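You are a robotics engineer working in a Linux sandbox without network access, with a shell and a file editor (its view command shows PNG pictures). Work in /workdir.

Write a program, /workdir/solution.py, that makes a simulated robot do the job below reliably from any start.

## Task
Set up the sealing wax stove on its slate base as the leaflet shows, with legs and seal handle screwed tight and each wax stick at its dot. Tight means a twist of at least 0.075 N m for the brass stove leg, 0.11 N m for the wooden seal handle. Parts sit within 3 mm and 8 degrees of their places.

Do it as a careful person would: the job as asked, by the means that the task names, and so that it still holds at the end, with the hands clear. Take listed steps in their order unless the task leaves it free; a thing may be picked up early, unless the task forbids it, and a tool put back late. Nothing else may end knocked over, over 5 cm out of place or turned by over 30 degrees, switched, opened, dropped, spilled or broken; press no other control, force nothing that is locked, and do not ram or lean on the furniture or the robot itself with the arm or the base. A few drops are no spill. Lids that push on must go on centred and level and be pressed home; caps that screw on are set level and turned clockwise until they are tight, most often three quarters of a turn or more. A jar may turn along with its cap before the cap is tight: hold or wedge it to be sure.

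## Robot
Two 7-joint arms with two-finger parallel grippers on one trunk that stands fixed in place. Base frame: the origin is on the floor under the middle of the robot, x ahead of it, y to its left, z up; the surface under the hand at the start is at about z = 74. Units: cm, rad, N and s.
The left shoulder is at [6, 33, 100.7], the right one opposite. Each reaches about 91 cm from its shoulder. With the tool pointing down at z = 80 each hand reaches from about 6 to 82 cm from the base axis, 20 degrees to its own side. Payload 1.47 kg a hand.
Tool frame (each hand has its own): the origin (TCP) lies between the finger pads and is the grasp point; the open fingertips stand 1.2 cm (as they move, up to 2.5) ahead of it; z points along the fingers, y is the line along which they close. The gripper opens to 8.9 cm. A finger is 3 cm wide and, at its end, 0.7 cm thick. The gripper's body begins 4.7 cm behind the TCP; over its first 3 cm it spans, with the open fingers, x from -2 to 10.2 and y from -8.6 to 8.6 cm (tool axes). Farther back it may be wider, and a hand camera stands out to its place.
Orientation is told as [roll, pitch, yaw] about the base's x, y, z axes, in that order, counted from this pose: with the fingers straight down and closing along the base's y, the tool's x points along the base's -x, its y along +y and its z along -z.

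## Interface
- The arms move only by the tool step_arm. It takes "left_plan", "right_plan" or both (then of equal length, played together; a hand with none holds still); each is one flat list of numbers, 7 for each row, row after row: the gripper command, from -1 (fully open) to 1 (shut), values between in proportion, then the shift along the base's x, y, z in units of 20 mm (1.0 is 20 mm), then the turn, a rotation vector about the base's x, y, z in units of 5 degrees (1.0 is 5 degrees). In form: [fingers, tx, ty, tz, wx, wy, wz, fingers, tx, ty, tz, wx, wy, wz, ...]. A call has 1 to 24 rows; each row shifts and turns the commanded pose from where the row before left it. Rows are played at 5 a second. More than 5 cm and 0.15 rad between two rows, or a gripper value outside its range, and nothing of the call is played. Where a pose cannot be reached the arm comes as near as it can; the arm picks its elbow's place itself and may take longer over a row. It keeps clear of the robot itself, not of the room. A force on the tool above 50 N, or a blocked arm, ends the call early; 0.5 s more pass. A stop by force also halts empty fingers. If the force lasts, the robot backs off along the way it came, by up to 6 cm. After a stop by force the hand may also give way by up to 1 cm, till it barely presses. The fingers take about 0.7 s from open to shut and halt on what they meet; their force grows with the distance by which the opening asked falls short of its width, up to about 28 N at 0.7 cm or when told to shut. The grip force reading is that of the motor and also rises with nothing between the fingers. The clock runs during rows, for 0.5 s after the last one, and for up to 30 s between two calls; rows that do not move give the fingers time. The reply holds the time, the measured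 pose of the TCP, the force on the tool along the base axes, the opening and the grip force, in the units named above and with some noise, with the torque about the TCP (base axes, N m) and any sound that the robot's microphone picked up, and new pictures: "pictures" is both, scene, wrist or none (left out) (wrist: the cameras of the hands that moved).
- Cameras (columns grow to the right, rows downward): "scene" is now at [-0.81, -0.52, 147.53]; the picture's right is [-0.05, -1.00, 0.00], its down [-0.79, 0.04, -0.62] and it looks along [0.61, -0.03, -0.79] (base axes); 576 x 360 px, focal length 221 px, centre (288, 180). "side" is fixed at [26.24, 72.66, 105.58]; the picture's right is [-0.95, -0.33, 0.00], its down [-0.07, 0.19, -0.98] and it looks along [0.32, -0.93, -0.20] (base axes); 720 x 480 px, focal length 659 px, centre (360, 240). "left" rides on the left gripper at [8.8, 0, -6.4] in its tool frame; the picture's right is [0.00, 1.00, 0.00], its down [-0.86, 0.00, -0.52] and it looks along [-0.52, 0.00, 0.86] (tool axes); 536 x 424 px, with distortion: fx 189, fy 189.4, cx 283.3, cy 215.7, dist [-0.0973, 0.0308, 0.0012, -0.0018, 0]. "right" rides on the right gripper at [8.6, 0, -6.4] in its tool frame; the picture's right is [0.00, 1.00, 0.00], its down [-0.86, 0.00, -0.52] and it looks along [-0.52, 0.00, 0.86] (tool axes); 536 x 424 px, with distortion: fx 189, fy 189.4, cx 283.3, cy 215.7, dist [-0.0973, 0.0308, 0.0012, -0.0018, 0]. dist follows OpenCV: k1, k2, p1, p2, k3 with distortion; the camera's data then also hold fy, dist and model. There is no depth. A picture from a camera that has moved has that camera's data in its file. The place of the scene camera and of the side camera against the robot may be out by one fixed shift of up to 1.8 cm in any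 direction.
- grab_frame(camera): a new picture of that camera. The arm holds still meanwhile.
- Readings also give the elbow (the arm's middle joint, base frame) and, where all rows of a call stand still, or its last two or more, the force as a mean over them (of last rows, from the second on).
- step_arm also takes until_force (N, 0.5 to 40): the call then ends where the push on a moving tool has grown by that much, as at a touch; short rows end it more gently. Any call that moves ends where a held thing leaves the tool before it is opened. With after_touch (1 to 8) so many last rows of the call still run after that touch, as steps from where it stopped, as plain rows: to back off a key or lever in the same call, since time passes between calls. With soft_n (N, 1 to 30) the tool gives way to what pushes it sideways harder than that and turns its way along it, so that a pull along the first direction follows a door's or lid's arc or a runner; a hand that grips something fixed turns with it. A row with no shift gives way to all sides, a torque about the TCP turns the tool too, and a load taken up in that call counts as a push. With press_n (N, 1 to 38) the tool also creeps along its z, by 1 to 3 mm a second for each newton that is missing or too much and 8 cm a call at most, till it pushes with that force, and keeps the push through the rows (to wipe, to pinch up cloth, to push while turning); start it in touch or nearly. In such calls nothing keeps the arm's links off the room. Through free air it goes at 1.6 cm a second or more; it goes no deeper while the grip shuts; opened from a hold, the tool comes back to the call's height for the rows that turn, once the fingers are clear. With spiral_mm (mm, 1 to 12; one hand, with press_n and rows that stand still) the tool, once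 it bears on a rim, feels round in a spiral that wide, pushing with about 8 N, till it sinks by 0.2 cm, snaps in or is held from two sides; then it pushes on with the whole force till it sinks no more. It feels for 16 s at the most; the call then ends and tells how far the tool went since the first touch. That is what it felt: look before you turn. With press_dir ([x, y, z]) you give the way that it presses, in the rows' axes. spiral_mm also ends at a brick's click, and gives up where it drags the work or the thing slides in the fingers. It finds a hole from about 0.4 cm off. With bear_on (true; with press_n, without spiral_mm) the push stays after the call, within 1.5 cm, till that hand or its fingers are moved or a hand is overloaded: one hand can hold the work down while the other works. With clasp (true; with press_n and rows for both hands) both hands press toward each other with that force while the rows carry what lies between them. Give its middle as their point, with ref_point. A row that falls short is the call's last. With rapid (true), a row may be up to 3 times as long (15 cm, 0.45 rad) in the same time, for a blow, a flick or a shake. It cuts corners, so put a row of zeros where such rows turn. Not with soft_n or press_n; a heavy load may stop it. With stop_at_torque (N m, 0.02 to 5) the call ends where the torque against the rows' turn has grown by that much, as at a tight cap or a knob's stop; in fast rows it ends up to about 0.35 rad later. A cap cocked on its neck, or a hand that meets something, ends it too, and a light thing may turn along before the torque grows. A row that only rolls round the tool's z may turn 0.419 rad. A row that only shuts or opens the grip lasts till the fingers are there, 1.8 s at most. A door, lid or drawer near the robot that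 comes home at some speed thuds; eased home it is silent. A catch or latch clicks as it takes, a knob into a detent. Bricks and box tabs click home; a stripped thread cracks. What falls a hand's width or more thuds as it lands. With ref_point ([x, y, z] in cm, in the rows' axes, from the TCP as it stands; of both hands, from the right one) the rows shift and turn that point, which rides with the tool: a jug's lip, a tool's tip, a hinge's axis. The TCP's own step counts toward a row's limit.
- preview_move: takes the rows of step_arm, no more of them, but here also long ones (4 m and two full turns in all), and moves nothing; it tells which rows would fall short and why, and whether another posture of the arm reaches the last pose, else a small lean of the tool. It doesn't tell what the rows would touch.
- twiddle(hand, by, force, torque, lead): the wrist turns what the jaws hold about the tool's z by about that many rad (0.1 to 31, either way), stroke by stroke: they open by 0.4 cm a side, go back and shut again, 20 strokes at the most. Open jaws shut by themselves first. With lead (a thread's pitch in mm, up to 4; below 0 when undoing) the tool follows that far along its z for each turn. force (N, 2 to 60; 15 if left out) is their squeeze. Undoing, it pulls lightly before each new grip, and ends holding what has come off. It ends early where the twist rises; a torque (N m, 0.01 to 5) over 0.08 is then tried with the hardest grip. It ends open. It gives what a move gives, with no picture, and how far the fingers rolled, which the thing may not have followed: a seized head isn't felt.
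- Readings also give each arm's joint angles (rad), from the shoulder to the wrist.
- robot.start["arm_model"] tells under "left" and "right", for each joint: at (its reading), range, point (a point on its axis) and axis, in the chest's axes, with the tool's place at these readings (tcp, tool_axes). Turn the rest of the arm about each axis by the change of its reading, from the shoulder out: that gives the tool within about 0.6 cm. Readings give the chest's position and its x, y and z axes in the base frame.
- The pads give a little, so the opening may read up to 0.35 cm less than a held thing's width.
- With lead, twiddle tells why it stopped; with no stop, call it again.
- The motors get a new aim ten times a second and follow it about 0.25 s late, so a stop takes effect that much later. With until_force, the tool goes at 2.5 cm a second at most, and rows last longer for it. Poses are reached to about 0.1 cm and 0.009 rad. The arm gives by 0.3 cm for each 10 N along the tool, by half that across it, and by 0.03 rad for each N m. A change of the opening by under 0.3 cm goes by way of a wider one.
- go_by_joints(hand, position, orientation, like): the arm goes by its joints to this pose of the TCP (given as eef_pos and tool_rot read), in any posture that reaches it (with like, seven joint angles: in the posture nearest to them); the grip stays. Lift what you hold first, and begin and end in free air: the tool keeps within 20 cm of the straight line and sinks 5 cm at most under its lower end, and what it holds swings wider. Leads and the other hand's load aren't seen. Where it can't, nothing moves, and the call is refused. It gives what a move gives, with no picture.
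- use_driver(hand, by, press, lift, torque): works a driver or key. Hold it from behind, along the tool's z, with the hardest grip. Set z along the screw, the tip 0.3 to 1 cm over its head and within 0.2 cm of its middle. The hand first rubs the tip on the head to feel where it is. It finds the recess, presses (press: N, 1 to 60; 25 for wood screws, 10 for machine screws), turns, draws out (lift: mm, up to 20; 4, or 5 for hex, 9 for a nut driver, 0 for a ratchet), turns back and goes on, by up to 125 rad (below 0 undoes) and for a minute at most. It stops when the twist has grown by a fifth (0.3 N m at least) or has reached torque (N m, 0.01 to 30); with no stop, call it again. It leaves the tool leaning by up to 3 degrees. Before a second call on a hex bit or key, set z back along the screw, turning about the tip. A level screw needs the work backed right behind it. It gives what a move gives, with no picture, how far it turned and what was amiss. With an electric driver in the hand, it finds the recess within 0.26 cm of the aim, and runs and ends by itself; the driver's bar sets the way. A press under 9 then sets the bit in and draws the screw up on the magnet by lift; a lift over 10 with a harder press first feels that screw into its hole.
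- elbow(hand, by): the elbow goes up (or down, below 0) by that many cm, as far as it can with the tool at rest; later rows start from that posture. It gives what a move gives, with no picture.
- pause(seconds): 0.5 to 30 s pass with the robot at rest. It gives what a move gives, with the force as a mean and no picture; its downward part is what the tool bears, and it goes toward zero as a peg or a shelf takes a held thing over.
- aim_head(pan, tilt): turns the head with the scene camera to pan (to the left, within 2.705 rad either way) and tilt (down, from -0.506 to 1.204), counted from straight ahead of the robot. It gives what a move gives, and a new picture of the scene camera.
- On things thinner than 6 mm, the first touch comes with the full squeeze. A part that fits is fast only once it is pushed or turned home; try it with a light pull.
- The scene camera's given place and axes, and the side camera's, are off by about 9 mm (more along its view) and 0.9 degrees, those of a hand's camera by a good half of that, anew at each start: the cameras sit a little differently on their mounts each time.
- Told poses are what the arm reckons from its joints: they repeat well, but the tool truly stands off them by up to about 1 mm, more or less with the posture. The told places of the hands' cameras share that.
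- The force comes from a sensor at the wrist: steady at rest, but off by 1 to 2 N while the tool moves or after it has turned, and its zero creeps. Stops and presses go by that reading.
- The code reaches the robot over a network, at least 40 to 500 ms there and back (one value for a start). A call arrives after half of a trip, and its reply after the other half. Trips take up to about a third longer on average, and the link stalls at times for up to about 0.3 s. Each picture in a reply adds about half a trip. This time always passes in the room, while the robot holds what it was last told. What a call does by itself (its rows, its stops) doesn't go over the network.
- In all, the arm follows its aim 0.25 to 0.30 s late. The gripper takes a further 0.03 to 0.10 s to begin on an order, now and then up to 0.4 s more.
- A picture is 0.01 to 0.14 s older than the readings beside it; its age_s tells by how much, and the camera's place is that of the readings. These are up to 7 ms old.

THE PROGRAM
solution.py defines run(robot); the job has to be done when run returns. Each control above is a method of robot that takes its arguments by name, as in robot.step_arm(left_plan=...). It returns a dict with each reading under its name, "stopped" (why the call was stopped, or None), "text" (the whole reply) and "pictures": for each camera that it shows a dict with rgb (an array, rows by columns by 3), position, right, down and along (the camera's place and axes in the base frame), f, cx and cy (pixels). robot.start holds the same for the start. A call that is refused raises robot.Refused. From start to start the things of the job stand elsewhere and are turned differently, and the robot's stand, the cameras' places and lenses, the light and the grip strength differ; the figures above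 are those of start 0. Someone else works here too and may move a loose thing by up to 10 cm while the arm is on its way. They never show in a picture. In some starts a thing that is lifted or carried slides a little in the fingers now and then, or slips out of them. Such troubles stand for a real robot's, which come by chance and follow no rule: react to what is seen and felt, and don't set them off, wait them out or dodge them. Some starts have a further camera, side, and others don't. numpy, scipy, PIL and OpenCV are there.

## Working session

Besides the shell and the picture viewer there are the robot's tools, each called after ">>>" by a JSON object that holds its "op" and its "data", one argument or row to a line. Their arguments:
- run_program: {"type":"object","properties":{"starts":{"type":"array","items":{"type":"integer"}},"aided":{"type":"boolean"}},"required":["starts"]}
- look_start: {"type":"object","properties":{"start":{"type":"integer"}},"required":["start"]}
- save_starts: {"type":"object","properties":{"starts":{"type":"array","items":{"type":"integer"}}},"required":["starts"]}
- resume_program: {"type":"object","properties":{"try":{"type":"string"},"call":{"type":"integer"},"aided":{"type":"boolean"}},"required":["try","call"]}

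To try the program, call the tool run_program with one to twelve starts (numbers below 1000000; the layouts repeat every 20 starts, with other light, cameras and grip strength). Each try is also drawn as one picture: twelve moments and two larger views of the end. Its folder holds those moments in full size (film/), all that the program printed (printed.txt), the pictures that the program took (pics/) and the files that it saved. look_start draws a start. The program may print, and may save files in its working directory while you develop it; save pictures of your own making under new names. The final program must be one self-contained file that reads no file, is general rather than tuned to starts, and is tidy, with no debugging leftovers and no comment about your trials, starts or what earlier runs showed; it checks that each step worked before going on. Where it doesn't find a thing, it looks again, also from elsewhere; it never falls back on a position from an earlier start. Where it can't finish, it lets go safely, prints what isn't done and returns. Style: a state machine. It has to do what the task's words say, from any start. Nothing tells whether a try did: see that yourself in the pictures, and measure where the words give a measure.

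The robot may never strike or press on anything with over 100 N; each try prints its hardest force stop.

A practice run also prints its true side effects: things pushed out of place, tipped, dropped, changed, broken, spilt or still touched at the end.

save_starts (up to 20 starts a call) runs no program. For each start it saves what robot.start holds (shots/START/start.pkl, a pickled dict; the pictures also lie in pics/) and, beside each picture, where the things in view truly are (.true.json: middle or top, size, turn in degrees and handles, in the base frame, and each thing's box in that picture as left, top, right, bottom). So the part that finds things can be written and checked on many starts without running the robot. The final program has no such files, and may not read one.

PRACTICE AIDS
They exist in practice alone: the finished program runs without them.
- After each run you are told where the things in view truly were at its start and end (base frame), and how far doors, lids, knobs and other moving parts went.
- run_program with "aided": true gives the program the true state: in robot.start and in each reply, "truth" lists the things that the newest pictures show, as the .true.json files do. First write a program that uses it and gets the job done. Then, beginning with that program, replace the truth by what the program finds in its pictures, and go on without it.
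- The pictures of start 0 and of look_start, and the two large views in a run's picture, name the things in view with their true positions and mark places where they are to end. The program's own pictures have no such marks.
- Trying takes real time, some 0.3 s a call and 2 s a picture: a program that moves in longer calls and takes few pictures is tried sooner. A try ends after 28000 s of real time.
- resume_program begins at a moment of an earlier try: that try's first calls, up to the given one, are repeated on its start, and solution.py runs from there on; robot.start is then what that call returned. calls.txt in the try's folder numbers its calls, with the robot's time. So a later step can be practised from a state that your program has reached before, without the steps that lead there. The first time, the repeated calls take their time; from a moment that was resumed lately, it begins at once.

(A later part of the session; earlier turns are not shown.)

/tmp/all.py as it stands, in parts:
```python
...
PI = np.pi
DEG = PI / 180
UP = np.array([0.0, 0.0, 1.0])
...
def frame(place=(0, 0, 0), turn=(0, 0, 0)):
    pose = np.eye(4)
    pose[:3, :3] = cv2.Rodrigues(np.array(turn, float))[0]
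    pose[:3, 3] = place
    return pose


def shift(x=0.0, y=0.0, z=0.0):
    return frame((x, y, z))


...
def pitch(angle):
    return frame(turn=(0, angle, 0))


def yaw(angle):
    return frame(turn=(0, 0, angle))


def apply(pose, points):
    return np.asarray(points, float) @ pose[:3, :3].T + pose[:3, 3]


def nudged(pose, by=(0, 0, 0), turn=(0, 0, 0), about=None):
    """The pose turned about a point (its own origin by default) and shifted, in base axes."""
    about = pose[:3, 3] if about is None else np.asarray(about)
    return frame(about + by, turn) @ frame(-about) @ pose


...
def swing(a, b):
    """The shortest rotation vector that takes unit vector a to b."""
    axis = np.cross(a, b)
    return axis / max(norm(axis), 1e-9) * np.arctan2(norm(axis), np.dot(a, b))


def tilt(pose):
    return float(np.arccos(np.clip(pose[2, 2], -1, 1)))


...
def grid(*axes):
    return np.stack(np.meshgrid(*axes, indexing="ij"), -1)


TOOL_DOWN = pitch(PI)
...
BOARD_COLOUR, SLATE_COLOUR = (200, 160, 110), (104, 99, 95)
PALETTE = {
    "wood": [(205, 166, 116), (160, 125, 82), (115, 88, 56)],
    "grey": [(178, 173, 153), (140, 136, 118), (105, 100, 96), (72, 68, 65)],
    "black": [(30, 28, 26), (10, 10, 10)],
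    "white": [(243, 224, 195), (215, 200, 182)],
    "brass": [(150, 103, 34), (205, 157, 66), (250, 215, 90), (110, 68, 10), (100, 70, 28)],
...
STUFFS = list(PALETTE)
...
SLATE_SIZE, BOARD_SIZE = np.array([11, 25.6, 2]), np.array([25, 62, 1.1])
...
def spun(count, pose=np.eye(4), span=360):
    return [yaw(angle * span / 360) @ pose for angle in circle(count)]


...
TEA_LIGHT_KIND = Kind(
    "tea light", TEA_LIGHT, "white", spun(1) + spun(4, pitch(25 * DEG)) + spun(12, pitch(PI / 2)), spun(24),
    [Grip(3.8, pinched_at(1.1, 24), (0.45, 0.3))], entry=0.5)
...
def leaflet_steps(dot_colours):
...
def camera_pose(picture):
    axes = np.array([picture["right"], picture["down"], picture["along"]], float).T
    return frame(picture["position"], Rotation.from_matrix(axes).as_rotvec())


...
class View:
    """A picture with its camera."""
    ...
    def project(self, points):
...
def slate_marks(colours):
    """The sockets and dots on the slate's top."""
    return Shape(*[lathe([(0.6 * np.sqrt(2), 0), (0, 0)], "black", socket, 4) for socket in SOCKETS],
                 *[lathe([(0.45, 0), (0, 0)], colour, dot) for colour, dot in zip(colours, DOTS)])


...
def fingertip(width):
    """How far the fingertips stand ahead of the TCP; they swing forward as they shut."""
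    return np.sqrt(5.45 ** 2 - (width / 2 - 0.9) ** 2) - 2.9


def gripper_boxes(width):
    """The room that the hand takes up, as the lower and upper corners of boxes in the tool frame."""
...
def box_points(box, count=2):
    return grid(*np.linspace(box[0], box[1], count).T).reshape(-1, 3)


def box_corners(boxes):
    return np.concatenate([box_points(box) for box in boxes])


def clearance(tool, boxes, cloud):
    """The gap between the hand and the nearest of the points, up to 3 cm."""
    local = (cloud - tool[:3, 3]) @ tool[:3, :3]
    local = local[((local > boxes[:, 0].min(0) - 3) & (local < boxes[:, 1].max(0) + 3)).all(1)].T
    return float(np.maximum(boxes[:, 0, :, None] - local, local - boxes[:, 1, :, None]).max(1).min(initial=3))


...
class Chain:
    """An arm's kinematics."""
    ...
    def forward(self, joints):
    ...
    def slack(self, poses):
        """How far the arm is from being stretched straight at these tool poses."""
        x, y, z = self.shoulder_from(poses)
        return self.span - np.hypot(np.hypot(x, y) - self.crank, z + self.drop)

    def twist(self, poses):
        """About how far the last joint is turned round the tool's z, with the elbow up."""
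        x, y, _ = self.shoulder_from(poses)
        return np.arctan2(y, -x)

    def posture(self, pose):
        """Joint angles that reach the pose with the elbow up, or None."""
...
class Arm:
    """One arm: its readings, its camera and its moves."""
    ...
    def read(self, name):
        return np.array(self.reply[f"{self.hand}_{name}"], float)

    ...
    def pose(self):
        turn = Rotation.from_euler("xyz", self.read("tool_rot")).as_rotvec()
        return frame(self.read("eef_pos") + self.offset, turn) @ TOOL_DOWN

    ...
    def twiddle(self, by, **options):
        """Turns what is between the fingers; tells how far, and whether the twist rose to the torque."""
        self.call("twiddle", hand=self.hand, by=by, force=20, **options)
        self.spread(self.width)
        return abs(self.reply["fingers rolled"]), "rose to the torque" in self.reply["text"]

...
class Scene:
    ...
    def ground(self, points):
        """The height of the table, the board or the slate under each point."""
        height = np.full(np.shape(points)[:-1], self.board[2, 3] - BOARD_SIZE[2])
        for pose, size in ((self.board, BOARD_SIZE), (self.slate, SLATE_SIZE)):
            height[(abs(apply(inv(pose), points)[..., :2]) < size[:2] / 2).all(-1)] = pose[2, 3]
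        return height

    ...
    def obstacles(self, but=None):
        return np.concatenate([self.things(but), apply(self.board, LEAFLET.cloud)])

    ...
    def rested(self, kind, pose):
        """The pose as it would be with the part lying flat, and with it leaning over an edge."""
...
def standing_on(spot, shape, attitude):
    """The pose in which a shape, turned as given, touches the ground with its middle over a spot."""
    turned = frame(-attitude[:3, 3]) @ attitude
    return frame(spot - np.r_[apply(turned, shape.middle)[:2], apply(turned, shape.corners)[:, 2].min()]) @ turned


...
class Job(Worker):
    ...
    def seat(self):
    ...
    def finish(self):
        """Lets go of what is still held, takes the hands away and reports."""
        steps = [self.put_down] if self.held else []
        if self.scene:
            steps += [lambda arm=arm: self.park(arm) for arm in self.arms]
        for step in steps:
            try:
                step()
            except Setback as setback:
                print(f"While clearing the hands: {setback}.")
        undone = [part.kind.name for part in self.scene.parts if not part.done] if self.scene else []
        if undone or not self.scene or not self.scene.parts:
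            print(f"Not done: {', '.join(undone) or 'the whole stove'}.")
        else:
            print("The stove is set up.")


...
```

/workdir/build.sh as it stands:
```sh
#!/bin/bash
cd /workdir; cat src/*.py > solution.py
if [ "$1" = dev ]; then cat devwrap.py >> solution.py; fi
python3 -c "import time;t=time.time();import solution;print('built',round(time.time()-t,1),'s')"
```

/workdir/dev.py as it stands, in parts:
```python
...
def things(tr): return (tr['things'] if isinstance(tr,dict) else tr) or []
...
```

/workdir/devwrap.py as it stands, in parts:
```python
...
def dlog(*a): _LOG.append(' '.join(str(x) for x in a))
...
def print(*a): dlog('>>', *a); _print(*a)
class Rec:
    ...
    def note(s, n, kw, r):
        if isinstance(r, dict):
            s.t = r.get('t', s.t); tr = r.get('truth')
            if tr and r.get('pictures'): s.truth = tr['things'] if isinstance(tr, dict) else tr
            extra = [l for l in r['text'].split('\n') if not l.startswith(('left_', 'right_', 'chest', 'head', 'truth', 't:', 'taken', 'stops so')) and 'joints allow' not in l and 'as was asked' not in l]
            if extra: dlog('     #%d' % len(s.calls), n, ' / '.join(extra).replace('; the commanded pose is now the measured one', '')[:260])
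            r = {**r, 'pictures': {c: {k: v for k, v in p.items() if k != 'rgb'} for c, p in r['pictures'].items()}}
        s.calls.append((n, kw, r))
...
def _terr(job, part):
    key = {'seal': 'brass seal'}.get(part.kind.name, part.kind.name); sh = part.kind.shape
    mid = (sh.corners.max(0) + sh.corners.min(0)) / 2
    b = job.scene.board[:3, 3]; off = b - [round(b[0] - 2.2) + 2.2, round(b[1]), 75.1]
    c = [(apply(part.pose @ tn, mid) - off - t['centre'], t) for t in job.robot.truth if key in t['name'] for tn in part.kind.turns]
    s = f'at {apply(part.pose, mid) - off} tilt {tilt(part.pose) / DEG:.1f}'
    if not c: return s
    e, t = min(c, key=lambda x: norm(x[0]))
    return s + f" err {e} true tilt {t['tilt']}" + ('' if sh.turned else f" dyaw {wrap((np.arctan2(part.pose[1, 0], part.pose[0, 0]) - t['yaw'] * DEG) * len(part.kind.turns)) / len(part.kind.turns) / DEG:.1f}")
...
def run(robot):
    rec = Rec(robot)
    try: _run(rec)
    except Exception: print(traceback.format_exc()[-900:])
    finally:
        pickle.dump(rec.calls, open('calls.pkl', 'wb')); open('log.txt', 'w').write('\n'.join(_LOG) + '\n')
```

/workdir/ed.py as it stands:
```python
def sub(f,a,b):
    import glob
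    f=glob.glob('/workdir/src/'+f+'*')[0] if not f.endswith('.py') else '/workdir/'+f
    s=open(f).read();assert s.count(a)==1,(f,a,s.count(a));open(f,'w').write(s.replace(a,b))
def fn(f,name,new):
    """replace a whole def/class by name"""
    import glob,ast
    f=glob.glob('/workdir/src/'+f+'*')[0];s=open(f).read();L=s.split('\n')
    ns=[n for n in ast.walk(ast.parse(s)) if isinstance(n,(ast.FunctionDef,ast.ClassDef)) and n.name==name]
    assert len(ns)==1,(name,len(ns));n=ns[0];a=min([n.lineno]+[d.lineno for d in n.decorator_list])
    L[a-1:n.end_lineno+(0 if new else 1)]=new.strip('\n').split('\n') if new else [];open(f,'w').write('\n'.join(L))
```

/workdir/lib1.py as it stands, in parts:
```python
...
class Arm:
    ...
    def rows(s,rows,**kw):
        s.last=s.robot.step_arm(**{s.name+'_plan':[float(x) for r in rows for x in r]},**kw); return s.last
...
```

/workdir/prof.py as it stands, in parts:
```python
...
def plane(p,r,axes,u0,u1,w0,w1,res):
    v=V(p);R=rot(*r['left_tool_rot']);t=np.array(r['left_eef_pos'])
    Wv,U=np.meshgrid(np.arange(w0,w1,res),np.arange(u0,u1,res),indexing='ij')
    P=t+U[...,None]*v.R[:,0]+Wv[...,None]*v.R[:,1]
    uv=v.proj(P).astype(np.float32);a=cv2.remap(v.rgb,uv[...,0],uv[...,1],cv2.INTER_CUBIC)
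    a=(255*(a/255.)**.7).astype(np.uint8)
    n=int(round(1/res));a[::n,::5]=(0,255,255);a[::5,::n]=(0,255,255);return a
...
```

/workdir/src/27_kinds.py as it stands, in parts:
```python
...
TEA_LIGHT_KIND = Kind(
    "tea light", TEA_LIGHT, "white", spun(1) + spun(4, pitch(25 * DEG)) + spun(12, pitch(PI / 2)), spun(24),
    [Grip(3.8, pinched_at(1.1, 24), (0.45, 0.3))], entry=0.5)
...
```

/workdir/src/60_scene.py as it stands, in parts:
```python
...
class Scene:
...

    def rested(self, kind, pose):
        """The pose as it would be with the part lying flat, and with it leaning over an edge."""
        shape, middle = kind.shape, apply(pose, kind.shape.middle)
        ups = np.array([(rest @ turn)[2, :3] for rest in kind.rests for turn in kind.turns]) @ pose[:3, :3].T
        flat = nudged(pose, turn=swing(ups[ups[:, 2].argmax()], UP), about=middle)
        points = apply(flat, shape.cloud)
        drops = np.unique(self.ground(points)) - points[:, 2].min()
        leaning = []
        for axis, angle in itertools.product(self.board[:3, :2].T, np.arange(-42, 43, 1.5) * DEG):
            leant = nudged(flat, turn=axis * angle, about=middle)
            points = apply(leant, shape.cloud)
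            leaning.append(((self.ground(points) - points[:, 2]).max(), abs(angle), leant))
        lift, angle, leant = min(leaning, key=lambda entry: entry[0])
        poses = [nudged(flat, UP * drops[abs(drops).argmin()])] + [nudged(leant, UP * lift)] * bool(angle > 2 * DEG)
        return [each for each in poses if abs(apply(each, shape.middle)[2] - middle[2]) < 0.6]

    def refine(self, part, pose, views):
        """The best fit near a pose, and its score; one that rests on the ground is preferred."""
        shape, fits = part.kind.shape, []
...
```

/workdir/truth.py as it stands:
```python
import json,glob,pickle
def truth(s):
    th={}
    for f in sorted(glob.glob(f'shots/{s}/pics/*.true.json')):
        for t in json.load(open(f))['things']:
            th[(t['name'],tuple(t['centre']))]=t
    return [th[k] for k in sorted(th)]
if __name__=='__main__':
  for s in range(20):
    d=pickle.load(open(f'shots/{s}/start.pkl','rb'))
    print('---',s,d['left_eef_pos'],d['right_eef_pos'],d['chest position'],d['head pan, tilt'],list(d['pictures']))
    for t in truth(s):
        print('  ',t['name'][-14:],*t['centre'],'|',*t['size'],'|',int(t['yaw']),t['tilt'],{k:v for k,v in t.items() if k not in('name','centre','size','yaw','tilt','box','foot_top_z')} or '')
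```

```bash
cd /workdir && cat > mock.py <<'EOF'
"""Kinematic mock robot with flat renderer: smoke test. usage: mock.py layout [slip-at-pick-n ...]"""
import sys,os
os.environ['OMP_NUM_THREADS']=os.environ['OPENBLAS_NUM_THREADS']='1'
import dev
from dev import *
from truth import truth
cv2.setNumThreads(1)
COL={k:np.array(v[1 if k in('brass','red','green') else 0]) for k,v in PALETTE.items()}
COL['brass']=np.array((170,120,40))
def tiles(size,z,n=8):
    g=grid(np.linspace(-.5,.5,n+1)*size[0],np.linspace(-.5,.5,2*n+1)*size[1],[z])[:,:,0]
    return np.stack([g[:-1,:-1],g[1:,:-1],g[1:,1:],g[:-1,1:]],2).reshape(-1,4,3)
class Mock:
    class Refused(Exception): pass
    def __init__(s,n,slips=()):
        s.start=st=pickle.load(open(f'shots/{n}/start.pkl','rb'));s.r={k:v for k,v in st.items() if k!='pictures'};s.t=0;s.slips=slips;s.picks=0
        s.rng=np.random.default_rng(n+100*len(slips))
        s.ch={h:Chain(st,h) for h in('left','right')};s.T={h:Arm(s,h).pose for h in s.ch};s.w={h:8.86 for h in s.ch}
        s.cam={h:inv(s.T[h])@camera_pose(st['pictures'][h]) for h in s.ch};s.held={h:None for h in s.ch}
        tr=truth(n);b=[t for t in tr if 'board' in t['name']][0]['centre']
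        s.sc=sc=Scene(shift(b[0],b[1],75.1));sc.parts=leaflet_steps(['red','green']);sc.marks=slate_marks(['red','green'])
        for p in sc.parts:
            key={'seal':'brass seal'}.get(p.kind.name,p.kind.name);t=[t for t in tr if key in t['name']][0];tr.remove(t);p.name=t['name']
            sh=p.kind.shape;mid=(sh.corners.max(0)+sh.corners.min(0))/2
            p.pose=frame(t['centre'])@yaw(t['yaw']*DEG)@pitch(85*DEG*(t['tilt']>60))@frame(-mid);p.lost=False
            p.pose=(sc.rested(p.kind,p.pose) or [p.pose])[-1];p.turn=0
    def reply(s,stopped=None,text='',**k):
        for h,T in s.T.items():
            s.r[h+'_eef_pos']=T[:3,3].tolist();s.r[h+'_tool_rot']=Rotation.from_matrix((T@TOOL_DOWN)[:3,:3]).as_euler('xyz').tolist();s.r[h+'_gripper_width']=s.w[h]
            q=s.ch[h].posture(T)
            if q is not None: s.r[h+'_joint angles']=q.tolist()
        tr=[dict(name=p.name,centre=apply(p.pose,(p.kind.shape.corners.max(0)+p.kind.shape.corners.min(0))/2),tilt=round(tilt(p.pose)/DEG),yaw=np.arctan2(p.pose[1,0],p.pose[0,0])/DEG) for p in s.sc.parts]
        return {**s.r,'t':s.t,'stopped':stopped,'text':text+(stopped or ''),'pictures':{},'truth':tr,**k}
    def render(s,pic):
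        v=View(pic);im=np.zeros((pic['rgb'].shape[0]*2,pic['rgb'].shape[1]*2,3),np.uint8);im[:]=(165,160,142);sc=s.sc
        def paint(quads,cols):
            ok=(((quads-v.eye)@v.pose[:3,2])>1).all(1);px=np.clip((v.project(quads)*2+.5)*16,-1e5,1e5).round().astype(np.int32)
            for q,c,o in zip(px,cols,ok):
                if o: cv2.fillConvexPoly(im,q,tuple(int(x) for x in c),shift=4)
        paint(apply(sc.board,tiles(BOARD_SIZE,0,14)),itertools.repeat(BOARD_COLOUR))
        for z in(-2,-1.5,-1,-.5,0): paint(apply(sc.slate,tiles(SLATE_SIZE,z)),itertools.repeat(SLATE_COLOUR if z==0 else(60,57,55)))
        Q,C=[],[]
        for sh,P in [(sc.marks,sc.slate)]+[(p.kind.shape,p.pose) for p in sc.parts]:
            f=((apply(inv(P),v.eye)-sh.centres)*sh.normals).sum(1)>0;Q+=list(apply(P,sh.faces[f]));C+=[COL[STUFFS[i]] for i in sh.stuff[f]]
        Q=np.array(Q);Q[...,2]=np.maximum(Q[...,2],sc.ground(Q));o=np.argsort(-norm(Q.mean(1)-v.eye,axis=1));paint(Q[o],np.array(C)[o])
        return {**pic,'rgb':cv2.GaussianBlur(cv2.resize(im,None,fx=.5,fy=.5,interpolation=cv2.INTER_AREA),(0,0),.7)}
    def grab_frame(s,camera):
        P=s.T[camera]@s.cam[camera]
        return s.reply(pictures={camera:s.render({**s.start['pictures'][camera],'position':P[:3,3],'right':P[:3,0],'down':P[:3,1],'along':P[:3,2]})})
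    def aim_head(s,pan,tilt): return s.reply(pictures={'scene':s.render(s.start['pictures']['scene'])})
    def pause(s,seconds): s.t+=seconds;return s.reply()
    def hit(s,h,T):
        sc=s.sc;p=s.held[h] and s.held[h][0];B=gripper_boxes(s.w[h]);o='left' if h=='right' else 'right'
        cl=sc.obstacles(p);g=clearance(T,B,cl);c=apply(T,box_corners(B))
        if g<-.03: dev.dlog('MOCK HIT things',h,round(g,2),T[:3,3])
        if (c[:,2]<sc.ground(c)-.03).any(): dev.dlog('MOCK HIT ground',h)
        if clearance(T,B,apply(s.T[o],np.concatenate([box_points(b,5) for b in gripper_boxes(s.w[o])])))<1: dev.dlog('MOCK HIT other hand')
        if s.ch[h].slack(T)<0: dev.dlog('MOCK out of reach',h,round(s.ch[h].slack(T),1))
        elif abs(s.ch[h].twist(T))>3.0 and s.t>10: dev.dlog('MOCK twist limit',h)
    def go_by_joints(s,hand,position,orientation,like):
        for q in np.linspace(s.r[hand+'_joint angles'],like,8)[1:]: s.hit(hand,s.ch[hand].forward(q)[0])
        s.t+=1+abs(np.subtract(s.r[hand+'_joint angles'],like)).max()/.65
        s.T[hand]=frame(position,Rotation.from_euler('xyz',orientation).as_rotvec())@TOOL_DOWN;return s.reply()
    def between(s,h):
        for p in s.sc.parts:
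            c=apply(inv(s.T[h])@p.pose,p.kind.shape.cloud);c=c[(abs(c[:,0])<1.5)&(abs(c[:,1])<s.w[h]/2+.1)&(c[:,2]<fingertip(p.kind.grips[0].width))&(c[:,2]>-1.5)]
            if len(c): return p,c[:,1].min(),c[:,1].max()
    def drop(s,p,tumble):
        sc=s.sc;m=p.middle+np.r_[s.rng.normal(size=2)*2*tumble,0]
        P=yaw(s.rng.random()*6.3)@p.kind.rests[-1] if tumble and p.kind is not TEA_LIGHT_KIND else p.pose
        for _ in range(99):
            P=standing_on(np.r_[m[:2],sc.ground(m[None])],p.kind.shape,P);p.pose=(sc.rested(p.kind,P) or [P])[-1]
            if not tumble or cKDTree(sc.things(p)).query(apply(p.pose,p.kind.shape.cloud))[0].min()>.3: break
            m=m+np.r_[s.rng.normal(size=2),0]
    def step_arm(s,left_plan=None,right_plan=None,until_force=None,**k):
        h='left' if left_plan else 'right';rows=np.reshape(left_plan or right_plan,(-1,7));assert len(rows)<=24;s.t+=.8
        if (norm(rows[:,1:4],axis=1)>2.5).any() or (norm(rows[:,4:],axis=1)*5*DEG>.15).any(): raise s.Refused('row too long')
        for i,r in enumerate(rows):
            s.t+=.2;w=4.43*(1-r[0])
            if s.held[h] and w>s.w[h]:
                p=s.held[h][0];s.held[h]=None;seat=s.sc.slate@p.seat
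                if norm(p.pose[:3,3]-seat[:3,3])>.7: s.drop(p,0)
                else: p.pose=nudged(p.pose,seat[:3,3]+UP*p.kind.proud*(p.kind.torque>0)-p.pose[:3,3],swing(p.pose[:3,2],UP))
            if not s.held[h]:
                b=s.between(h) if w<s.w[h] else None
                if b and b[2]-b[1]>w:
                    b[0].pose=nudged(b[0].pose,-s.T[h][:3,1]*(b[1]+b[2])/2);s.held[h]=(b[0],inv(s.T[h])@b[0].pose);w=b[2]-b[1];s.picks+=1;s.since=0
                s.w[h]=w
            T=nudged(s.T[h],r[1:4]*2,r[4:]*5*DEG)
            if s.held[h]:
                p,g=s.held[h];P=T@g;seat=s.sc.slate@p.seat;d=P[:3,3]-seat[:3,3];c=apply(P,p.kind.shape.corners)
                gap=(c[:,2]-s.sc.ground(c)).min() if norm(d[:2])>1.5 else d[2]-(p.kind.proud*(p.kind.torque>0) if norm(d[:2])<.3 else p.kind.entry)
                if gap<0 and r[3]<0:
                    s.T[h]=nudged(T,-UP*gap);p.pose=s.T[h]@g
                    if not until_force: dev.dlog('MOCK rammed')
                    return s.reply('touch, as was asked')
                p.pose=P;s.since+=1
                if s.picks in s.slips and s.since==12:
                    s.held[h]=None;s.w[h]=0;s.drop(p,1);return s.reply('the held thing left the tool')
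            s.T[h]=T
            if i%2 or i==len(rows)-1: s.hit(h,T)
        return s.reply()
    def twiddle(s,hand,by,force,torque=0,lead=0):
        s.w[hand]+=.3;b=s.between(hand);s.held[hand]=None;s.t+=70
        if not b: s.w[hand]=0;return s.reply('the jaws are shut, and hold nothing','fingers rolled: 0.0\n',**{'fingers rolled':0.})
        p=b[0];d=min(by,18-p.turn);p.turn+=d;p.pose=s.sc.slate@p.seat@shift(z=p.kind.proud*(1-p.turn/18));s.w[hand]=b[2]-b[1]+.8;s.T[hand]=nudged(s.T[hand],-UP*d*lead/63)
        return s.reply('the twist at the wrist rose to the torque asked for' if d<by else None,f'fingers rolled: {d}\n',**{'fingers rolled':d})
if __name__=='__main__':
    n=int(sys.argv[1]);m=Mock(n,[int(a) for a in sys.argv[2:]]);t=time.time()
    exec(open('devwrap.py').read(),dev.__dict__);os.makedirs(f'/tmp/mock{n}',exist_ok=True);os.chdir(f'/tmp/mock{n}')
    dev._print=lambda *a:None;dev.run(m)
    bad=[p.kind.name for p in m.sc.parts if norm((p.pose-m.sc.slate@p.seat)[:3,3])>.25]
    import collections
    L=collections.Counter(l[:900] if 'Trace' in l else l.split('[')[0][:110] for l in dev._LOG if l.startswith(('>>','MOCK')))
    print(sys.argv[1:],f'sim {m.t:.0f}s real {time.time()-t:.0f}s bad',bad,*[f'\n    {c}x {l}' for l,c in list(L.items())[:12] if 'is set up' not in l])
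EOF
python3 - <<'EOF'
from ed import *
sub('50','''abs(self.reply["fingers rolled"])''','''abs(float(self.reply["fingers rolled"]))''')
EOF
(python3 mock.py 0 & python3 mock.py 9; wait)
```

```text
['0'] sim 832s real 67s bad [] 
    4x >> The stove leg has moved.
['9'] sim 394s real 89s bad ['stove leg', 'stove leg', 'stove leg', 'trivet', 'melting spoon', 'seal', 'seal handle', 'red wax stick', 'green wax stick'] 
    8x >> The stove leg is not where it was; looking over the table. 
    1x >> Not done: stove leg, stove leg, stove leg, trivet, melting spoon, seal, seal handle, red wax stick, green w
```

```bash
cd /workdir && sed -n 1,48p /tmp/mock0/log.txt | cut -c1-170; sed -n 4,8p /tmp/mock9/log.txt;  sed -n 26,40p /tmp/mock9/log.txt | cut -c1-170
```

```text
[0] t=0 cpu=1 find_table 
     #1 step_arm 
     #2 go_by_joints 
     #3 step_arm 
     #4 go_by_joints 
     #5 aim_head 
[5] t=11 cpu=1 calibrate_cameras 
     #6 go_by_joints 
     #7 grab_frame 
     #8 go_by_joints 
     #9 grab_frame 
     #10 go_by_joints 
     #11 grab_frame 
     #12 go_by_joints 
     #13 grab_frame 
     #14 go_by_joints 
     #15 grab_frame 
     #16 go_by_joints 
     #17 go_by_joints 
     #18 grab_frame 
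     #19 go_by_joints 
     #20 grab_frame 
     #21 go_by_joints 
     #22 grab_frame 
     #23 go_by_joints 
     #24 grab_frame 
     #25 go_by_joints 
     #26 grab_frame 
    slate [ 62.69 -12.    77.18] offset [-0.   -0.01  0.01]
    tea light at [73.07 20.57 74.75] tilt 0.0 err [-0.03 -0.03 -0.  ] true tilt 0
    stove leg at [65.39  5.66 77.09] tilt 134.3 err [-0.34  0.16 -0.59] true tilt 42
    stove leg at [65.34 11.55 75.83] tilt 90.0 err [-0.4   1.05 -1.85] true tilt 42
    stove leg LOST
    trivet at [42.34 13.03 74.94] tilt 10.5 err [-0.09  0.06 -0.14] true tilt 8 dyaw -1.0
    melting spoon at [ 44.88 -11.9   75.44] tilt 16.9 err [ 0.02  0.01 -0.  ] true tilt 17 dyaw -0.1
    seal at [ 51.31 -22.36  76.39] tilt 0.0 err [ 0.01  0.04 -0.01] true tilt 0 dyaw -0.3
    seal handle at [ 53.6  -36.28  77.48] tilt 58.9 err [-0.2  -0.44 -0.62] true tilt 42
    red wax stick at [ 63.17 -29.12  79.16] tilt 5.6 err [-0.03  0.88  0.91] true tilt 42 dyaw 1.4
    green wax stick at [ 63.19 -36.96  78.25] tilt 42.0 err [-0.01  0.04 -0.  ] true tilt 42 dyaw -0.0
[26] t=48 cpu=18 locate tea light
     #27 go_by_joints 
     #28 grab_frame 
     #29 go_by_joints 
     #30 grab_frame 
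    search tea light True [0.95 0.96] at [73.1  20.59 74.75] tilt 0.0 err [ 0.   -0.01 -0.  ] true tilt 0
[30] t=54 cpu=19 pick tea light
    plan left cost 0.54 tcp [-0.75  0.    3.11] lean 0 slant 0 open 5.2 twist -0.2>-0.1 0.9s
     #31 go_by_joints 
     #3 step_arm 
     #4 go_by_joints 
     #5 aim_head 
[5] t=11 cpu=1 calibrate_cameras 
     #6 go_by_joints 
     #24 grab_frame 
     #25 go_by_joints 
     #26 grab_frame 
    slate [52.7  -7.   77.16] offset [-0.   -0.01  0.  ]
    tea light at [61.37 18.61 75.32] tilt 19.0 err [-0.02  0.01 -0.02] true tilt 19
    stove leg at [56.88 15.57 78.  ] tilt 0.0 err [1.15 0.07 0.32] true tilt 42
    stove leg at [55.47 11.31 75.83] tilt 90.0 err [-0.26  0.81 -1.85] true tilt 42
    stove leg at [56.15 10.75 77.4 ] tilt 27.2 err [ 0.42  0.25 -0.29] true tilt 42
    trivet at [57.3  30.07 74.6 ] tilt 0.0 err [-0.03 -0.02 -0.  ] true tilt 0 dyaw 0.0
    melting spoon at [40.21  7.31 75.75] tilt 5.0 err [ 0.01 -0.01 -0.  ] true tilt 5 dyaw 0.0
    seal at [ 32.52 -22.56  75.3 ] tilt 0.0 err [ 0.02  0.04 -0.  ] true tilt 0 dyaw -0.2
    seal handle LOST
    red wax stick at [ 53.2  -25.27  78.26] tilt 42.0 err [ 0.   -0.27  0.  ] true tilt 42 dyaw -0.0
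    green wax stick at [ 53.18 -31.95  78.26] tilt 42.0 err [-0.02  0.05  0.  ] true tilt 42 dyaw -0.5
[26] t=47 cpu=16 locate tea light
```

```bash
cd /workdir && python3 - <<'EOF'
from ed import *
fn('60','rested','''
    def rested(self, kind, pose):
        """The pose as it would be with the part lying flat, and with it leaning over an edge."""
        shape, middle = kind.shape, apply(pose, kind.shape.middle)
        ups = np.array([(rest @ turn)[2, :3] for rest in kind.rests for turn in kind.turns]) @ pose[:3, :3].T
        flat = nudged(pose, turn=swing(ups[ups[:, 2].argmax()], UP), about=middle)
        points = apply(flat, shape.cloud)
        drops = np.unique(self.ground(points)) - points[:, 2].min()
        poses = [nudged(flat, UP * drops[abs(drops).argmin()])]
        for axis in self.board[:3, :2].T if len(drops) > 1 else []:
            leant = [nudged(flat, turn=axis * angle, about=middle) for angle in np.arange(-45, 46, 1.5) * DEG]
            clouds = [apply(each, shape.cloud) for each in leant]
            lifts = [(self.ground(cloud) - cloud[:, 2]).max() for cloud in clouds]
            lowest = int(np.argmin(lifts))
            if 1 < abs(lowest - len(lifts) // 2) < len(lifts) // 2:
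                poses.append(nudged(leant[lowest], UP * lifts[lowest]))
        return [each for each in poses if abs(apply(each, shape.middle)[2] - middle[2]) < 0.6]
''')
sub('27','spun(1) + spun(4, pitch(25 * DEG)) + spun(12, pitch(PI / 2))','spun(1) + spun(12, pitch(PI / 2))')
sub('devwrap.py',"if not l.startswith(","if l and not l.startswith(")
EOF
(python3 mock.py 0 & python3 mock.py 9; wait); (python3 mock.py 7 & python3 mock.py 8; wait);  (python3 mock.py 12 & python3 mock.py 18 3 7; wait)
```

```text
['9'] sim 678s real 35s bad []
['0'] sim 735s real 37s bad [] 
    6x MOCK HIT things left -0.04 
['8'] sim 736s real 41s bad [] 
    6x MOCK HIT things left -0.03 
['12'] sim 724s real 39s bad []
['18', '3', '7'] sim 563s real 57s bad ['stove leg', 'trivet', 'melting spoon', 'seal', 'seal handle', 'red wax stick', 'green wax stick'] 
    2x >> Setback: the held thing left the tool. 
    4x MOCK HIT other hand 
    12x >> Setback: there is no room to take hold of the stove leg. 
    1x >> Not done: stove leg, trivet, melting spoon, seal, seal handle, red wax stick, green wax stick.Traceback (most recent call last):
  File "/workdir/mock.py", line 109, in <module>
    n=int(sys.argv[1]);m=Mock(n,[int(a) for a in sys.argv[2:]]);t=time.time()
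                         ~~~~^^^^^^^^^^^^^^^^^^^^^^^^^^^^^^^^^^
  File "/workdir/mock.py", line 20, in __init__
    tr=truth(n);b=[t for t in tr if 'board' in t['name']][0]['centre']
                  ~~~~~~~~~~~~~~~~~~~~~~~~~~~~~~~~~~~~~~~^^^
IndexError: list index out of range
```

```bash
cd /workdir && ./build.sh dev
```

```text
built 0.4 s
```

>>> {"op": "run_program", "data": {
  "starts": [0,2,9],
  "aided": true
}}

```text
start 0: the program ran to its end; ended at 737 s after 322 calls; force stops 0; side effects: none; picture: runs/009_start0/film.png
truly, at the start (base frame, cm): unlit tea light middle [73.1, 20.6, 74.7], turned -86.0 degrees; copper trivet middle [41.9, 11.6, 75.1], turned -141.0 degrees; melting spoon middle [44.8, -11.9, 75.3], turned -110.0 degrees; square brass seal middle [51.3, -22.4, 76.4], turned -81.0 degrees; red wax stick middle [63.2, -30.0, 78.8], turned -90.0 degrees; green wax stick middle [63.2, -37.0, 78.8], turned -90.0 degrees; brass stove leg middle [65.7, 5.5, 78.0], turned -90.0 degrees; brass stove leg middle [65.7, 10.5, 78.0], turned -90.0 degrees; brass stove leg middle [65.7, 15.5, 78.0], turned -90.0 degrees; wooden seal handle middle [53.8, -36.2, 78.4], turned -172.0 degrees; wax stove board middle [57.2, -12.0, 75.3], turned -90.0 degrees; slate stove base middle [62.7, -12.0, 79.4], turned -90.0 degrees
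truly, at the end (base frame, cm): unlit tea light middle [62.6, -9.1, 77.3], turned -115.0 degrees; copper trivet middle [41.8, 11.6, 75.1], turned -142.0 degrees; melting spoon middle [44.8, -12.0, 75.2], turned -113.0 degrees; square brass seal middle [51.3, -22.4, 76.4], turned -81.0 degrees; red wax stick middle [63.2, -30.0, 78.8], turned -90.0 degrees; green wax stick middle [63.2, -37.0, 78.8], turned -90.0 degrees; brass stove leg middle [65.6, -7.4, 80.0], turned -100.0 degrees; brass stove leg middle [59.7, -7.4, 80.0], turned -103.0 degrees; brass stove leg middle [62.6, -12.5, 80.0], turned -105.0 degrees; wooden seal handle middle [53.8, -36.2, 78.4], turned -172.0 degrees
Setback: the stove leg has slipped out of the fingers.
Setback: the stove leg has not come tight.
Setback: the stove leg has not come tight.
The trivet has moved.
The trivet has moved.
The trivet has moved.
The trivet has moved.
The trivet has moved.
The trivet has moved.
The trivet has moved.
The trivet has moved.
The trivet has moved.
The trivet has moved.
The trivet has moved.
The trivet has moved.
The trivet has moved.
The trivet has moved.
Not done: trivet, melting spoon, seal, seal handle, red wax stick, green wax stick.

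start 2: the program ran to its end; ended at 682 s after 312 calls; force stops 0; side effects: none; picture: runs/009_start2/film.png
truly, at the start (base frame, cm): unlit tea light middle [40.4, 10.8, 75.8], turned 47.0 degrees; copper trivet middle [42.3, -1.1, 75.7], turned -37.0 degrees; melting spoon middle [55.7, -44.4, 75.1], turned -141.0 degrees; square brass seal middle [39.8, -26.5, 76.4], turned -30.0 degrees; red wax stick middle [58.2, -30.0, 78.8], turned -90.0 degrees; green wax stick middle [58.2, -37.0, 78.8], turned -90.0 degrees; brass stove leg middle [60.7, 5.5, 78.0], turned -90.0 degrees; brass stove leg middle [60.7, 10.5, 78.0], turned -90.0 degrees; brass stove leg middle [60.7, 15.5, 78.0], turned -90.0 degrees; wooden seal handle middle [42.6, -34.5, 78.4], turned 121.0 degrees; wax stove board middle [52.2, -12.0, 75.3], turned -90.0 degrees; slate stove base middle [57.7, -12.0, 79.4], turned -90.0 degrees
truly, at the end (base frame, cm): unlit tea light middle [57.2, -9.0, 77.3], turned 51.0 degrees; copper trivet middle [57.1, -9.8, 82.7], turned -89.0 degrees; melting spoon middle [55.7, -44.5, 75.1], turned -142.0 degrees; square brass seal middle [39.8, -26.5, 76.4], turned -30.0 degrees; red wax stick middle [58.2, -30.0, 78.8], turned -90.0 degrees; green wax stick middle [58.2, -37.0, 78.8], turned -90.0 degrees; brass stove leg middle [60.0, -7.2, 80.0], turned -104.0 degrees; brass stove leg middle [57.2, -12.3, 80.0], turned -104.0 degrees; brass stove leg middle [54.1, -7.3, 80.0], turned -104.0 degrees; wooden seal handle middle [42.6, -34.5, 78.4], turned 121.0 degrees
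The tea light did not go in.
The trivet has moved.
The trivet has moved.
The trivet has moved.
The trivet has moved.
The trivet has moved.
The trivet has moved.
The trivet has moved.
The trivet has moved.
The trivet has moved.
The trivet has moved.
The trivet has moved.
Not done: trivet, melting spoon, seal, seal handle, red wax stick, green wax stick.

start 9: the program ran to its end; ended at 686 s after 322 calls; force stops 0; side effects: none; picture: runs/009_start9/film.png
truly, at the start (base frame, cm): unlit tea light middle [61.4, 18.6, 75.3], turned 17.0 degrees; copper trivet middle [58.4, 29.1, 74.6], turned -13.0 degrees; melting spoon middle [40.2, 7.3, 75.7], turned 89.0 degrees; square brass seal middle [32.5, -22.6, 75.3], turned 131.0 degrees; red wax stick middle [53.2, -25.0, 78.8], turned -90.0 degrees; green wax stick middle [53.2, -32.0, 78.8], turned -90.0 degrees; brass stove leg middle [55.7, 10.5, 78.0], turned -90.0 degrees; brass stove leg middle [55.7, 15.5, 78.0], turned -90.0 degrees; brass stove leg middle [55.7, 20.5, 78.0], turned -90.0 degrees; wooden seal handle middle [49.5, -28.9, 78.4], turned -80.0 degrees; wax stove board middle [47.2, -7.0, 75.3], turned -90.0 degrees; slate stove base middle [52.7, -7.0, 79.4], turned -90.0 degrees; wax stove leaflet middle [74.2, -7.0, 87.3], turned -90.0 degrees
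truly, at the end (base frame, cm): unlit tea light middle [52.4, -4.1, 77.3], turned -14.0 degrees; copper trivet middle [52.5, -5.0, 82.7], turned -88.0 degrees; melting spoon middle [40.2, 7.2, 75.7], turned 89.0 degrees; square brass seal middle [32.5, -22.6, 75.3], turned 131.0 degrees; red wax stick middle [53.2, -25.0, 78.8], turned -90.0 degrees; green wax stick middle [53.2, -32.0, 78.8], turned -90.0 degrees; brass stove leg middle [55.4, -2.4, 80.0], turned -104.0 degrees; brass stove leg middle [52.5, -7.5, 80.0], turned -104.0 degrees; brass stove leg middle [49.5, -2.4, 80.0], turned -130.0 degrees; wooden seal handle middle [49.5, -28.9, 78.4], turned -80.0 degrees
The trivet has moved.
The trivet has moved.
The trivet has moved.
The trivet has moved.
The trivet has moved.
The trivet has moved.
The trivet has moved.
The trivet has moved.
The trivet has moved.
Not done: trivet, melting spoon, seal, seal handle, red wax stick, green wax stick.
```

```bash
cd /workdir; sed -n 3,105p runs/009_start2/log.txt | cut -c1-230
```

```text
    slate [ 57.66 -12.07  77.05] offset [-0.1  -0.15 -0.12]
    tea light at [40.42 10.78 75.85] tilt 0.0 err [ 0.02 -0.02  0.05] true tilt 0
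    stove leg at [60.71  5.47 78.  ] tilt 0.0 err [ 0.01 -0.03  0.  ] true tilt 0
    stove leg at [60.71 10.45 78.  ] tilt 0.0 err [ 0.01 -0.05  0.  ] true tilt 0
    stove leg at [60.7  15.41 78.  ] tilt 0.0 err [ 0.   -0.09 -0.  ] true tilt 0
    trivet at [41.71  0.23 75.71] tilt 0.0 err [-0.02 -0.02  0.01] true tilt 0 dyaw -0.1
    melting spoon at [ 55.65 -44.48  75.15] tilt 7.3 err [-0.05 -0.08  0.05] true tilt 3 dyaw -0.3
    seal at [ 39.84 -26.54  76.4 ] tilt 0.0 err [ 0.04 -0.04  0.  ] true tilt 0 dyaw -0.4
    seal handle at [ 42.66 -34.53  78.46] tilt 0.0 err [ 0.06 -0.03  0.06] true tilt 0
    red wax stick at [ 58.2  -30.02  78.85] tilt 0.0 err [-0.   -0.02  0.05] true tilt 0 dyaw -0.4
    green wax stick at [ 58.19 -37.04  78.85] tilt 0.0 err [-0.01 -0.04  0.05] true tilt 0 dyaw 0.1
[26] t=43 cpu=15 locate tea light
    search tea light True [0.94 0.94] at [40.38 10.71 75.85] tilt 0.0 err [-0.02 -0.09  0.05] true tilt 0
[30] t=61 cpu=16 pick tea light
    plan left cost 0.30 tcp [-0.65  0.37  3.11] lean 0 slant 0 open 5.2 twist -0.1>-0.2 1.2s
    track tea light True [0.94 0.94 0.55] at [40.38 10.72 75.85] tilt 0.0 err [-0.02 -0.08  0.05] true tilt 0
[42] t=79 cpu=17 seat tea light
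    hold: vs plan [ 0.2  -0.02 -0.04] [-0. -0.  0.] at [57.83 -9.24 79.3 ] tilt 0.0 err [ 0.13 -0.14  0.3 ] true tilt 0 slate [ 57.62 -12.14  77.05]
    sunk False [ 0.02 -0.04  0.85] F [0.1 0.1 0. ]
     #46 step_arm the left tool went since the first touch: [0.17, -0.01, -0.43] / stopped in row 2 (left hand): it sank and bears again, or is held from two sides
    sunk False [ 0.25 -0.07  0.38] F [-0.3  1.   0.9]
>> The tea light did not go in.
[47] t=92 cpu=17 seat tea light
    SIDE VIEW True
    hold: vs plan [0.03 0.01 0.32] [ 0.    1.49 -0.  ] at [57.5  -9.26 78.98] tilt 1.4 err [ 0.   -0.06 -0.02] true tilt 1 slate [ 57.6  -12.16  77.05]
    sunk True [0.06 0.01 0.06] F [0.  0.  0.4]
[57] t=106 cpu=18 locate tea light
    seated tea light True [0.77 0.88] off seat [ 0.02 -0.08  0.08] at [57.75 -9.33 77.43] tilt 0.0 err [ 0.05 -0.13  0.13] true tilt 0
[63] t=116 cpu=18 locate stove leg
    search stove leg True [0.95 0.94] at [60.68  5.47 78.  ] tilt 0.0 err [-0.02 -0.03  0.  ] true tilt 0
[67] t=121 cpu=19 pick stove leg
    plan left cost 0.01 tcp [0.  0.  5.5] lean 0 slant 0 open 2.8 twist -2.0>-1.9 0.1s
    track stove leg True [0.95 0.94 0.96] at [60.68  5.47 78.  ] tilt 0.0 err [-0.02 -0.03  0.  ] true tilt 0
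[80] t=138 cpu=20 seat stove leg
    hold: vs plan [-0.06  0.06  0.05] [0. 0. 0.] at [60.64 -7.49 82.42] tilt 0.3 err [ 0.04 -0.09 -0.08] true tilt 0 slate [ 57.65 -12.07  77.05]
    sunk True [ 0.01 -0.07  0.29] F [ 0.5  0.3 -0.1]
[86] t=144 cpu=20 screw stove leg
     #87 twiddle fingers rolled: 18.518 / strokes: 8 / stopped: the twist at the wrist rose to the torque asked for
[88] t=213 cpu=20 locate stove leg
    search stove leg True [0.87 0.96] at [60.68 10.46 78.  ] tilt 0.0 err [-0.02 -0.04  0.  ] true tilt 0
[94] t=222 cpu=21 pick stove leg
    plan left cost 0.17 tcp [0.  0.  5.5] lean 0 slant 0 open 2.8 twist -1.4>-1.5 0.1s
    track stove leg True [0.86 0.95 0.96] at [60.68 10.45 78.  ] tilt 0.0 err [-0.02 -0.05  0.  ] true tilt 0
[104] t=237 cpu=21 seat stove leg
    hold: vs plan [-0.03 -0.03 -0.07] [-0.  0. -0.] at [ 57.69 -12.69  82.51] tilt 0.3 err [-0.01 -0.09  0.01] true tilt 0 slate [ 57.66 -12.06  77.05]
    sunk False [-0.02 -0.    0.78] F [-0.1  0.1 -0.7]
     #111 step_arm the left tool went since the first touch: [-0.14, 0.09, -0.07]
    sunk True [-0.18  0.1   0.21] F [-2.3  1.5  4.8]
[112] t=262 cpu=21 screw stove leg
     #113 twiddle fingers rolled: 19.111 / strokes: 8 / stopped: the twist at the wrist rose to the torque asked for
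[114] t=332 cpu=22 locate stove leg
    search stove leg True [0.8  0.96] at [60.67 15.46 78.  ] tilt 0.0 err [-0.03 -0.04 -0.  ] true tilt 0
[120] t=340 cpu=22 pick stove leg
    plan left cost 0.02 tcp [0.  0.  5.5] lean 0 slant 0 open 2.8 twist -1.1>-1.2 0.1s
    track stove leg True [0.8  0.96 0.95] at [60.66 15.46 78.  ] tilt 0.0 err [-0.04 -0.04  0.  ] true tilt 0
[130] t=355 cpu=23 seat stove leg
    hold: vs plan [ 0.02  0.01 -0.02] [-0.  0.  0.] at [54.71 -7.55 82.45] tilt 0.1 err [ 0.01 -0.05  0.05] true tilt 0 slate [ 57.5  -12.01  77.05]
    sunk False [-0.03  0.04  0.77] F [ 0.  -0.2 -0.2]
     #134 step_arm the left tool went since the first touch: [-0.51, 0.02, -0.06] / stopped in row 2 (left hand): it sank and bears again, or is held from two sides
    sunk True [-0.53  0.07  0.25] F [-2.3  0.4  1. ]
[134] t=374 cpu=23 screw stove leg
     #135 twiddle fingers rolled: 18.71 / strokes: 8 / stopped: the twist at the wrist rose to the torque asked for
[136] t=444 cpu=23 locate trivet
    search trivet True [0.8  0.84] at [41.73  0.2  75.7 ] tilt 0.0 err [-0.01 -0.06  0.  ] true tilt 0 dyaw -0.3
[142] t=451 cpu=24 pick trivet
    plan left cost 0.63 tcp [-0.5   0.87  2.72] lean 0 slant 0 open 5.6 twist -1.2>-0.2 0.3s
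    track trivet True [0.78 0.83 0.71] at [41.75  0.18 75.7 ] tilt 0.0 err [ 0.01 -0.07  0.  ] true tilt 0 dyaw -0.4
[155] t=468 cpu=24 seat trivet
    hold: vs plan [ 0.01 -0.02 -0.07] [ 0.   -0.    2.69] at [58.34 -8.71 84.7 ] tilt 0.1 err [ 0.05 -0.05  0.1 ] true tilt 1 dyaw 0.4 slate [ 57.25 -11.85  77.05]
    sunk False [-0.06  0.01  0.98] F [-0.5  0.8  0.2]
     #162 step_arm the left tool went since the first touch: [-0.04, 0.01, -0.65] / stopped in row 2 (left hand): it sank and bears again, or is held from two sides
    sunk True [-0.11  0.01  0.34] F [-0.1  0.2  1.2]
[164] t=481 cpu=25 locate trivet
    seated trivet False [0.54 0.77] off seat [ 0.07 -0.03  0.35] at [57.91 -8.58 82.75] tilt 1.0 err [ 0.02 -0.08  0.07] true tilt 0 dyaw 0.9
    search trivet True [0.62 0.79] at [57.89 -8.56 82.71] tilt 0.5 err [-0.02 -0.04  0.02] true tilt 0 dyaw 0.1
[170] t=490 cpu=26 pick trivet
    plan left cost 0.51 tcp [-0.5   0.87  2.72] lean 0 slant 1 open 5.6 twist -0.2>-0.2 0.4s
    track trivet False [0.62 0.79 0.76] at [57.89 -8.56 82.71] tilt 0.5 err [-0.02 -0.04  0.02] true tilt 0 dyaw 0.1
>> The trivet has moved.
[173] t=493 cpu=26 locate trivet
    seated trivet False [0.78 0.76] off seat [0.05 0.01 0.31] at [57.89 -8.56 82.71] tilt 0.5 err [-0.02 -0.04  0.02] true tilt 0 dyaw 0.1
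    search trivet True [0.79 0.77] at [57.89 -8.59 82.73] tilt 0.9 err [-0.03 -0.06  0.03] true tilt 0 dyaw -0.4
[179] t=500 cpu=27 pick trivet
    plan left cost 0.57 tcp [-0.5   0.87  2.72] lean 0 slant 1 open 5.6 twist -0.2>-0.2 0.4s
    track trivet False [0.79 0.77 0.73] at [57.89 -8.59 82.73] tilt 0.9 err [-0.03 -0.06  0.03] true tilt 0 dyaw -0.4
>> The trivet has moved.
[182] t=505 cpu=28 locate trivet
    seated trivet False [0.79 0.76] off seat [ 0.07 -0.01  0.33] at [57.89 -8.59 82.73] tilt 0.9 err [-0.03 -0.06  0.03] true tilt 0 dyaw -0.4
    search trivet True [0.8  0.76] at [57.87 -8.56 82.7 ] tilt 1.1 err [-0.05 -0.04  0.01] true tilt 0 dyaw -0.5
[188] t=512 cpu=28 pick trivet
    plan left cost 0.57 tcp [-0.5   0.87  2.72] lean 0 slant 1 open 5.6 twist -0.2>-0.2 0.4s
    track trivet False [0.8  0.76 0.71] at [57.87 -8.56 82.7 ] tilt 1.1 err [-0.05 -0.04  0.01] true tilt 0 dyaw -0.5
>> The trivet has moved.
[191] t=518 cpu=29 locate trivet
    seated trivet False [0.64 0.74] off seat [0.04 0.03 0.3 ] at [57.87 -8.56 82.7 ] tilt 1.1 err [-0.05 -0.04  0.01] true tilt 0 dyaw -0.5
    search trivet True [0.65 0.77] at [57.89 -8.58 82.73] tilt 0.8 err [-0.02 -0.07  0.03] true tilt 0 dyaw 0.2
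[197] t=527 cpu=30 pick trivet
    plan left cost 0.51 tcp [-0.5   0.87  2.72] lean 0 slant 1 open 5.6 twist -0.2>-0.2 0.4s
    track trivet False [0.65 0.77 0.73] at [57.89 -8.58 82.73] tilt 0.8 err [-0.02 -0.07  0.03] true tilt 0 dyaw 0.2
>> The trivet has moved.
[200] t=530 cpu=31 locate trivet
    seated trivet False [0.8  0.71] off seat [ 0.07 -0.01  0.32] at [57.89 -8.58 82.73] tilt 0.8 err [-0.02 -0.07  0.03] true tilt 0 dyaw 0.2
    search trivet True [0.8  0.76] at [57.87 -8.58 82.71] tilt 0.5 err [-0.05 -0.06  0.01] true tilt 0 dyaw -0.4
```

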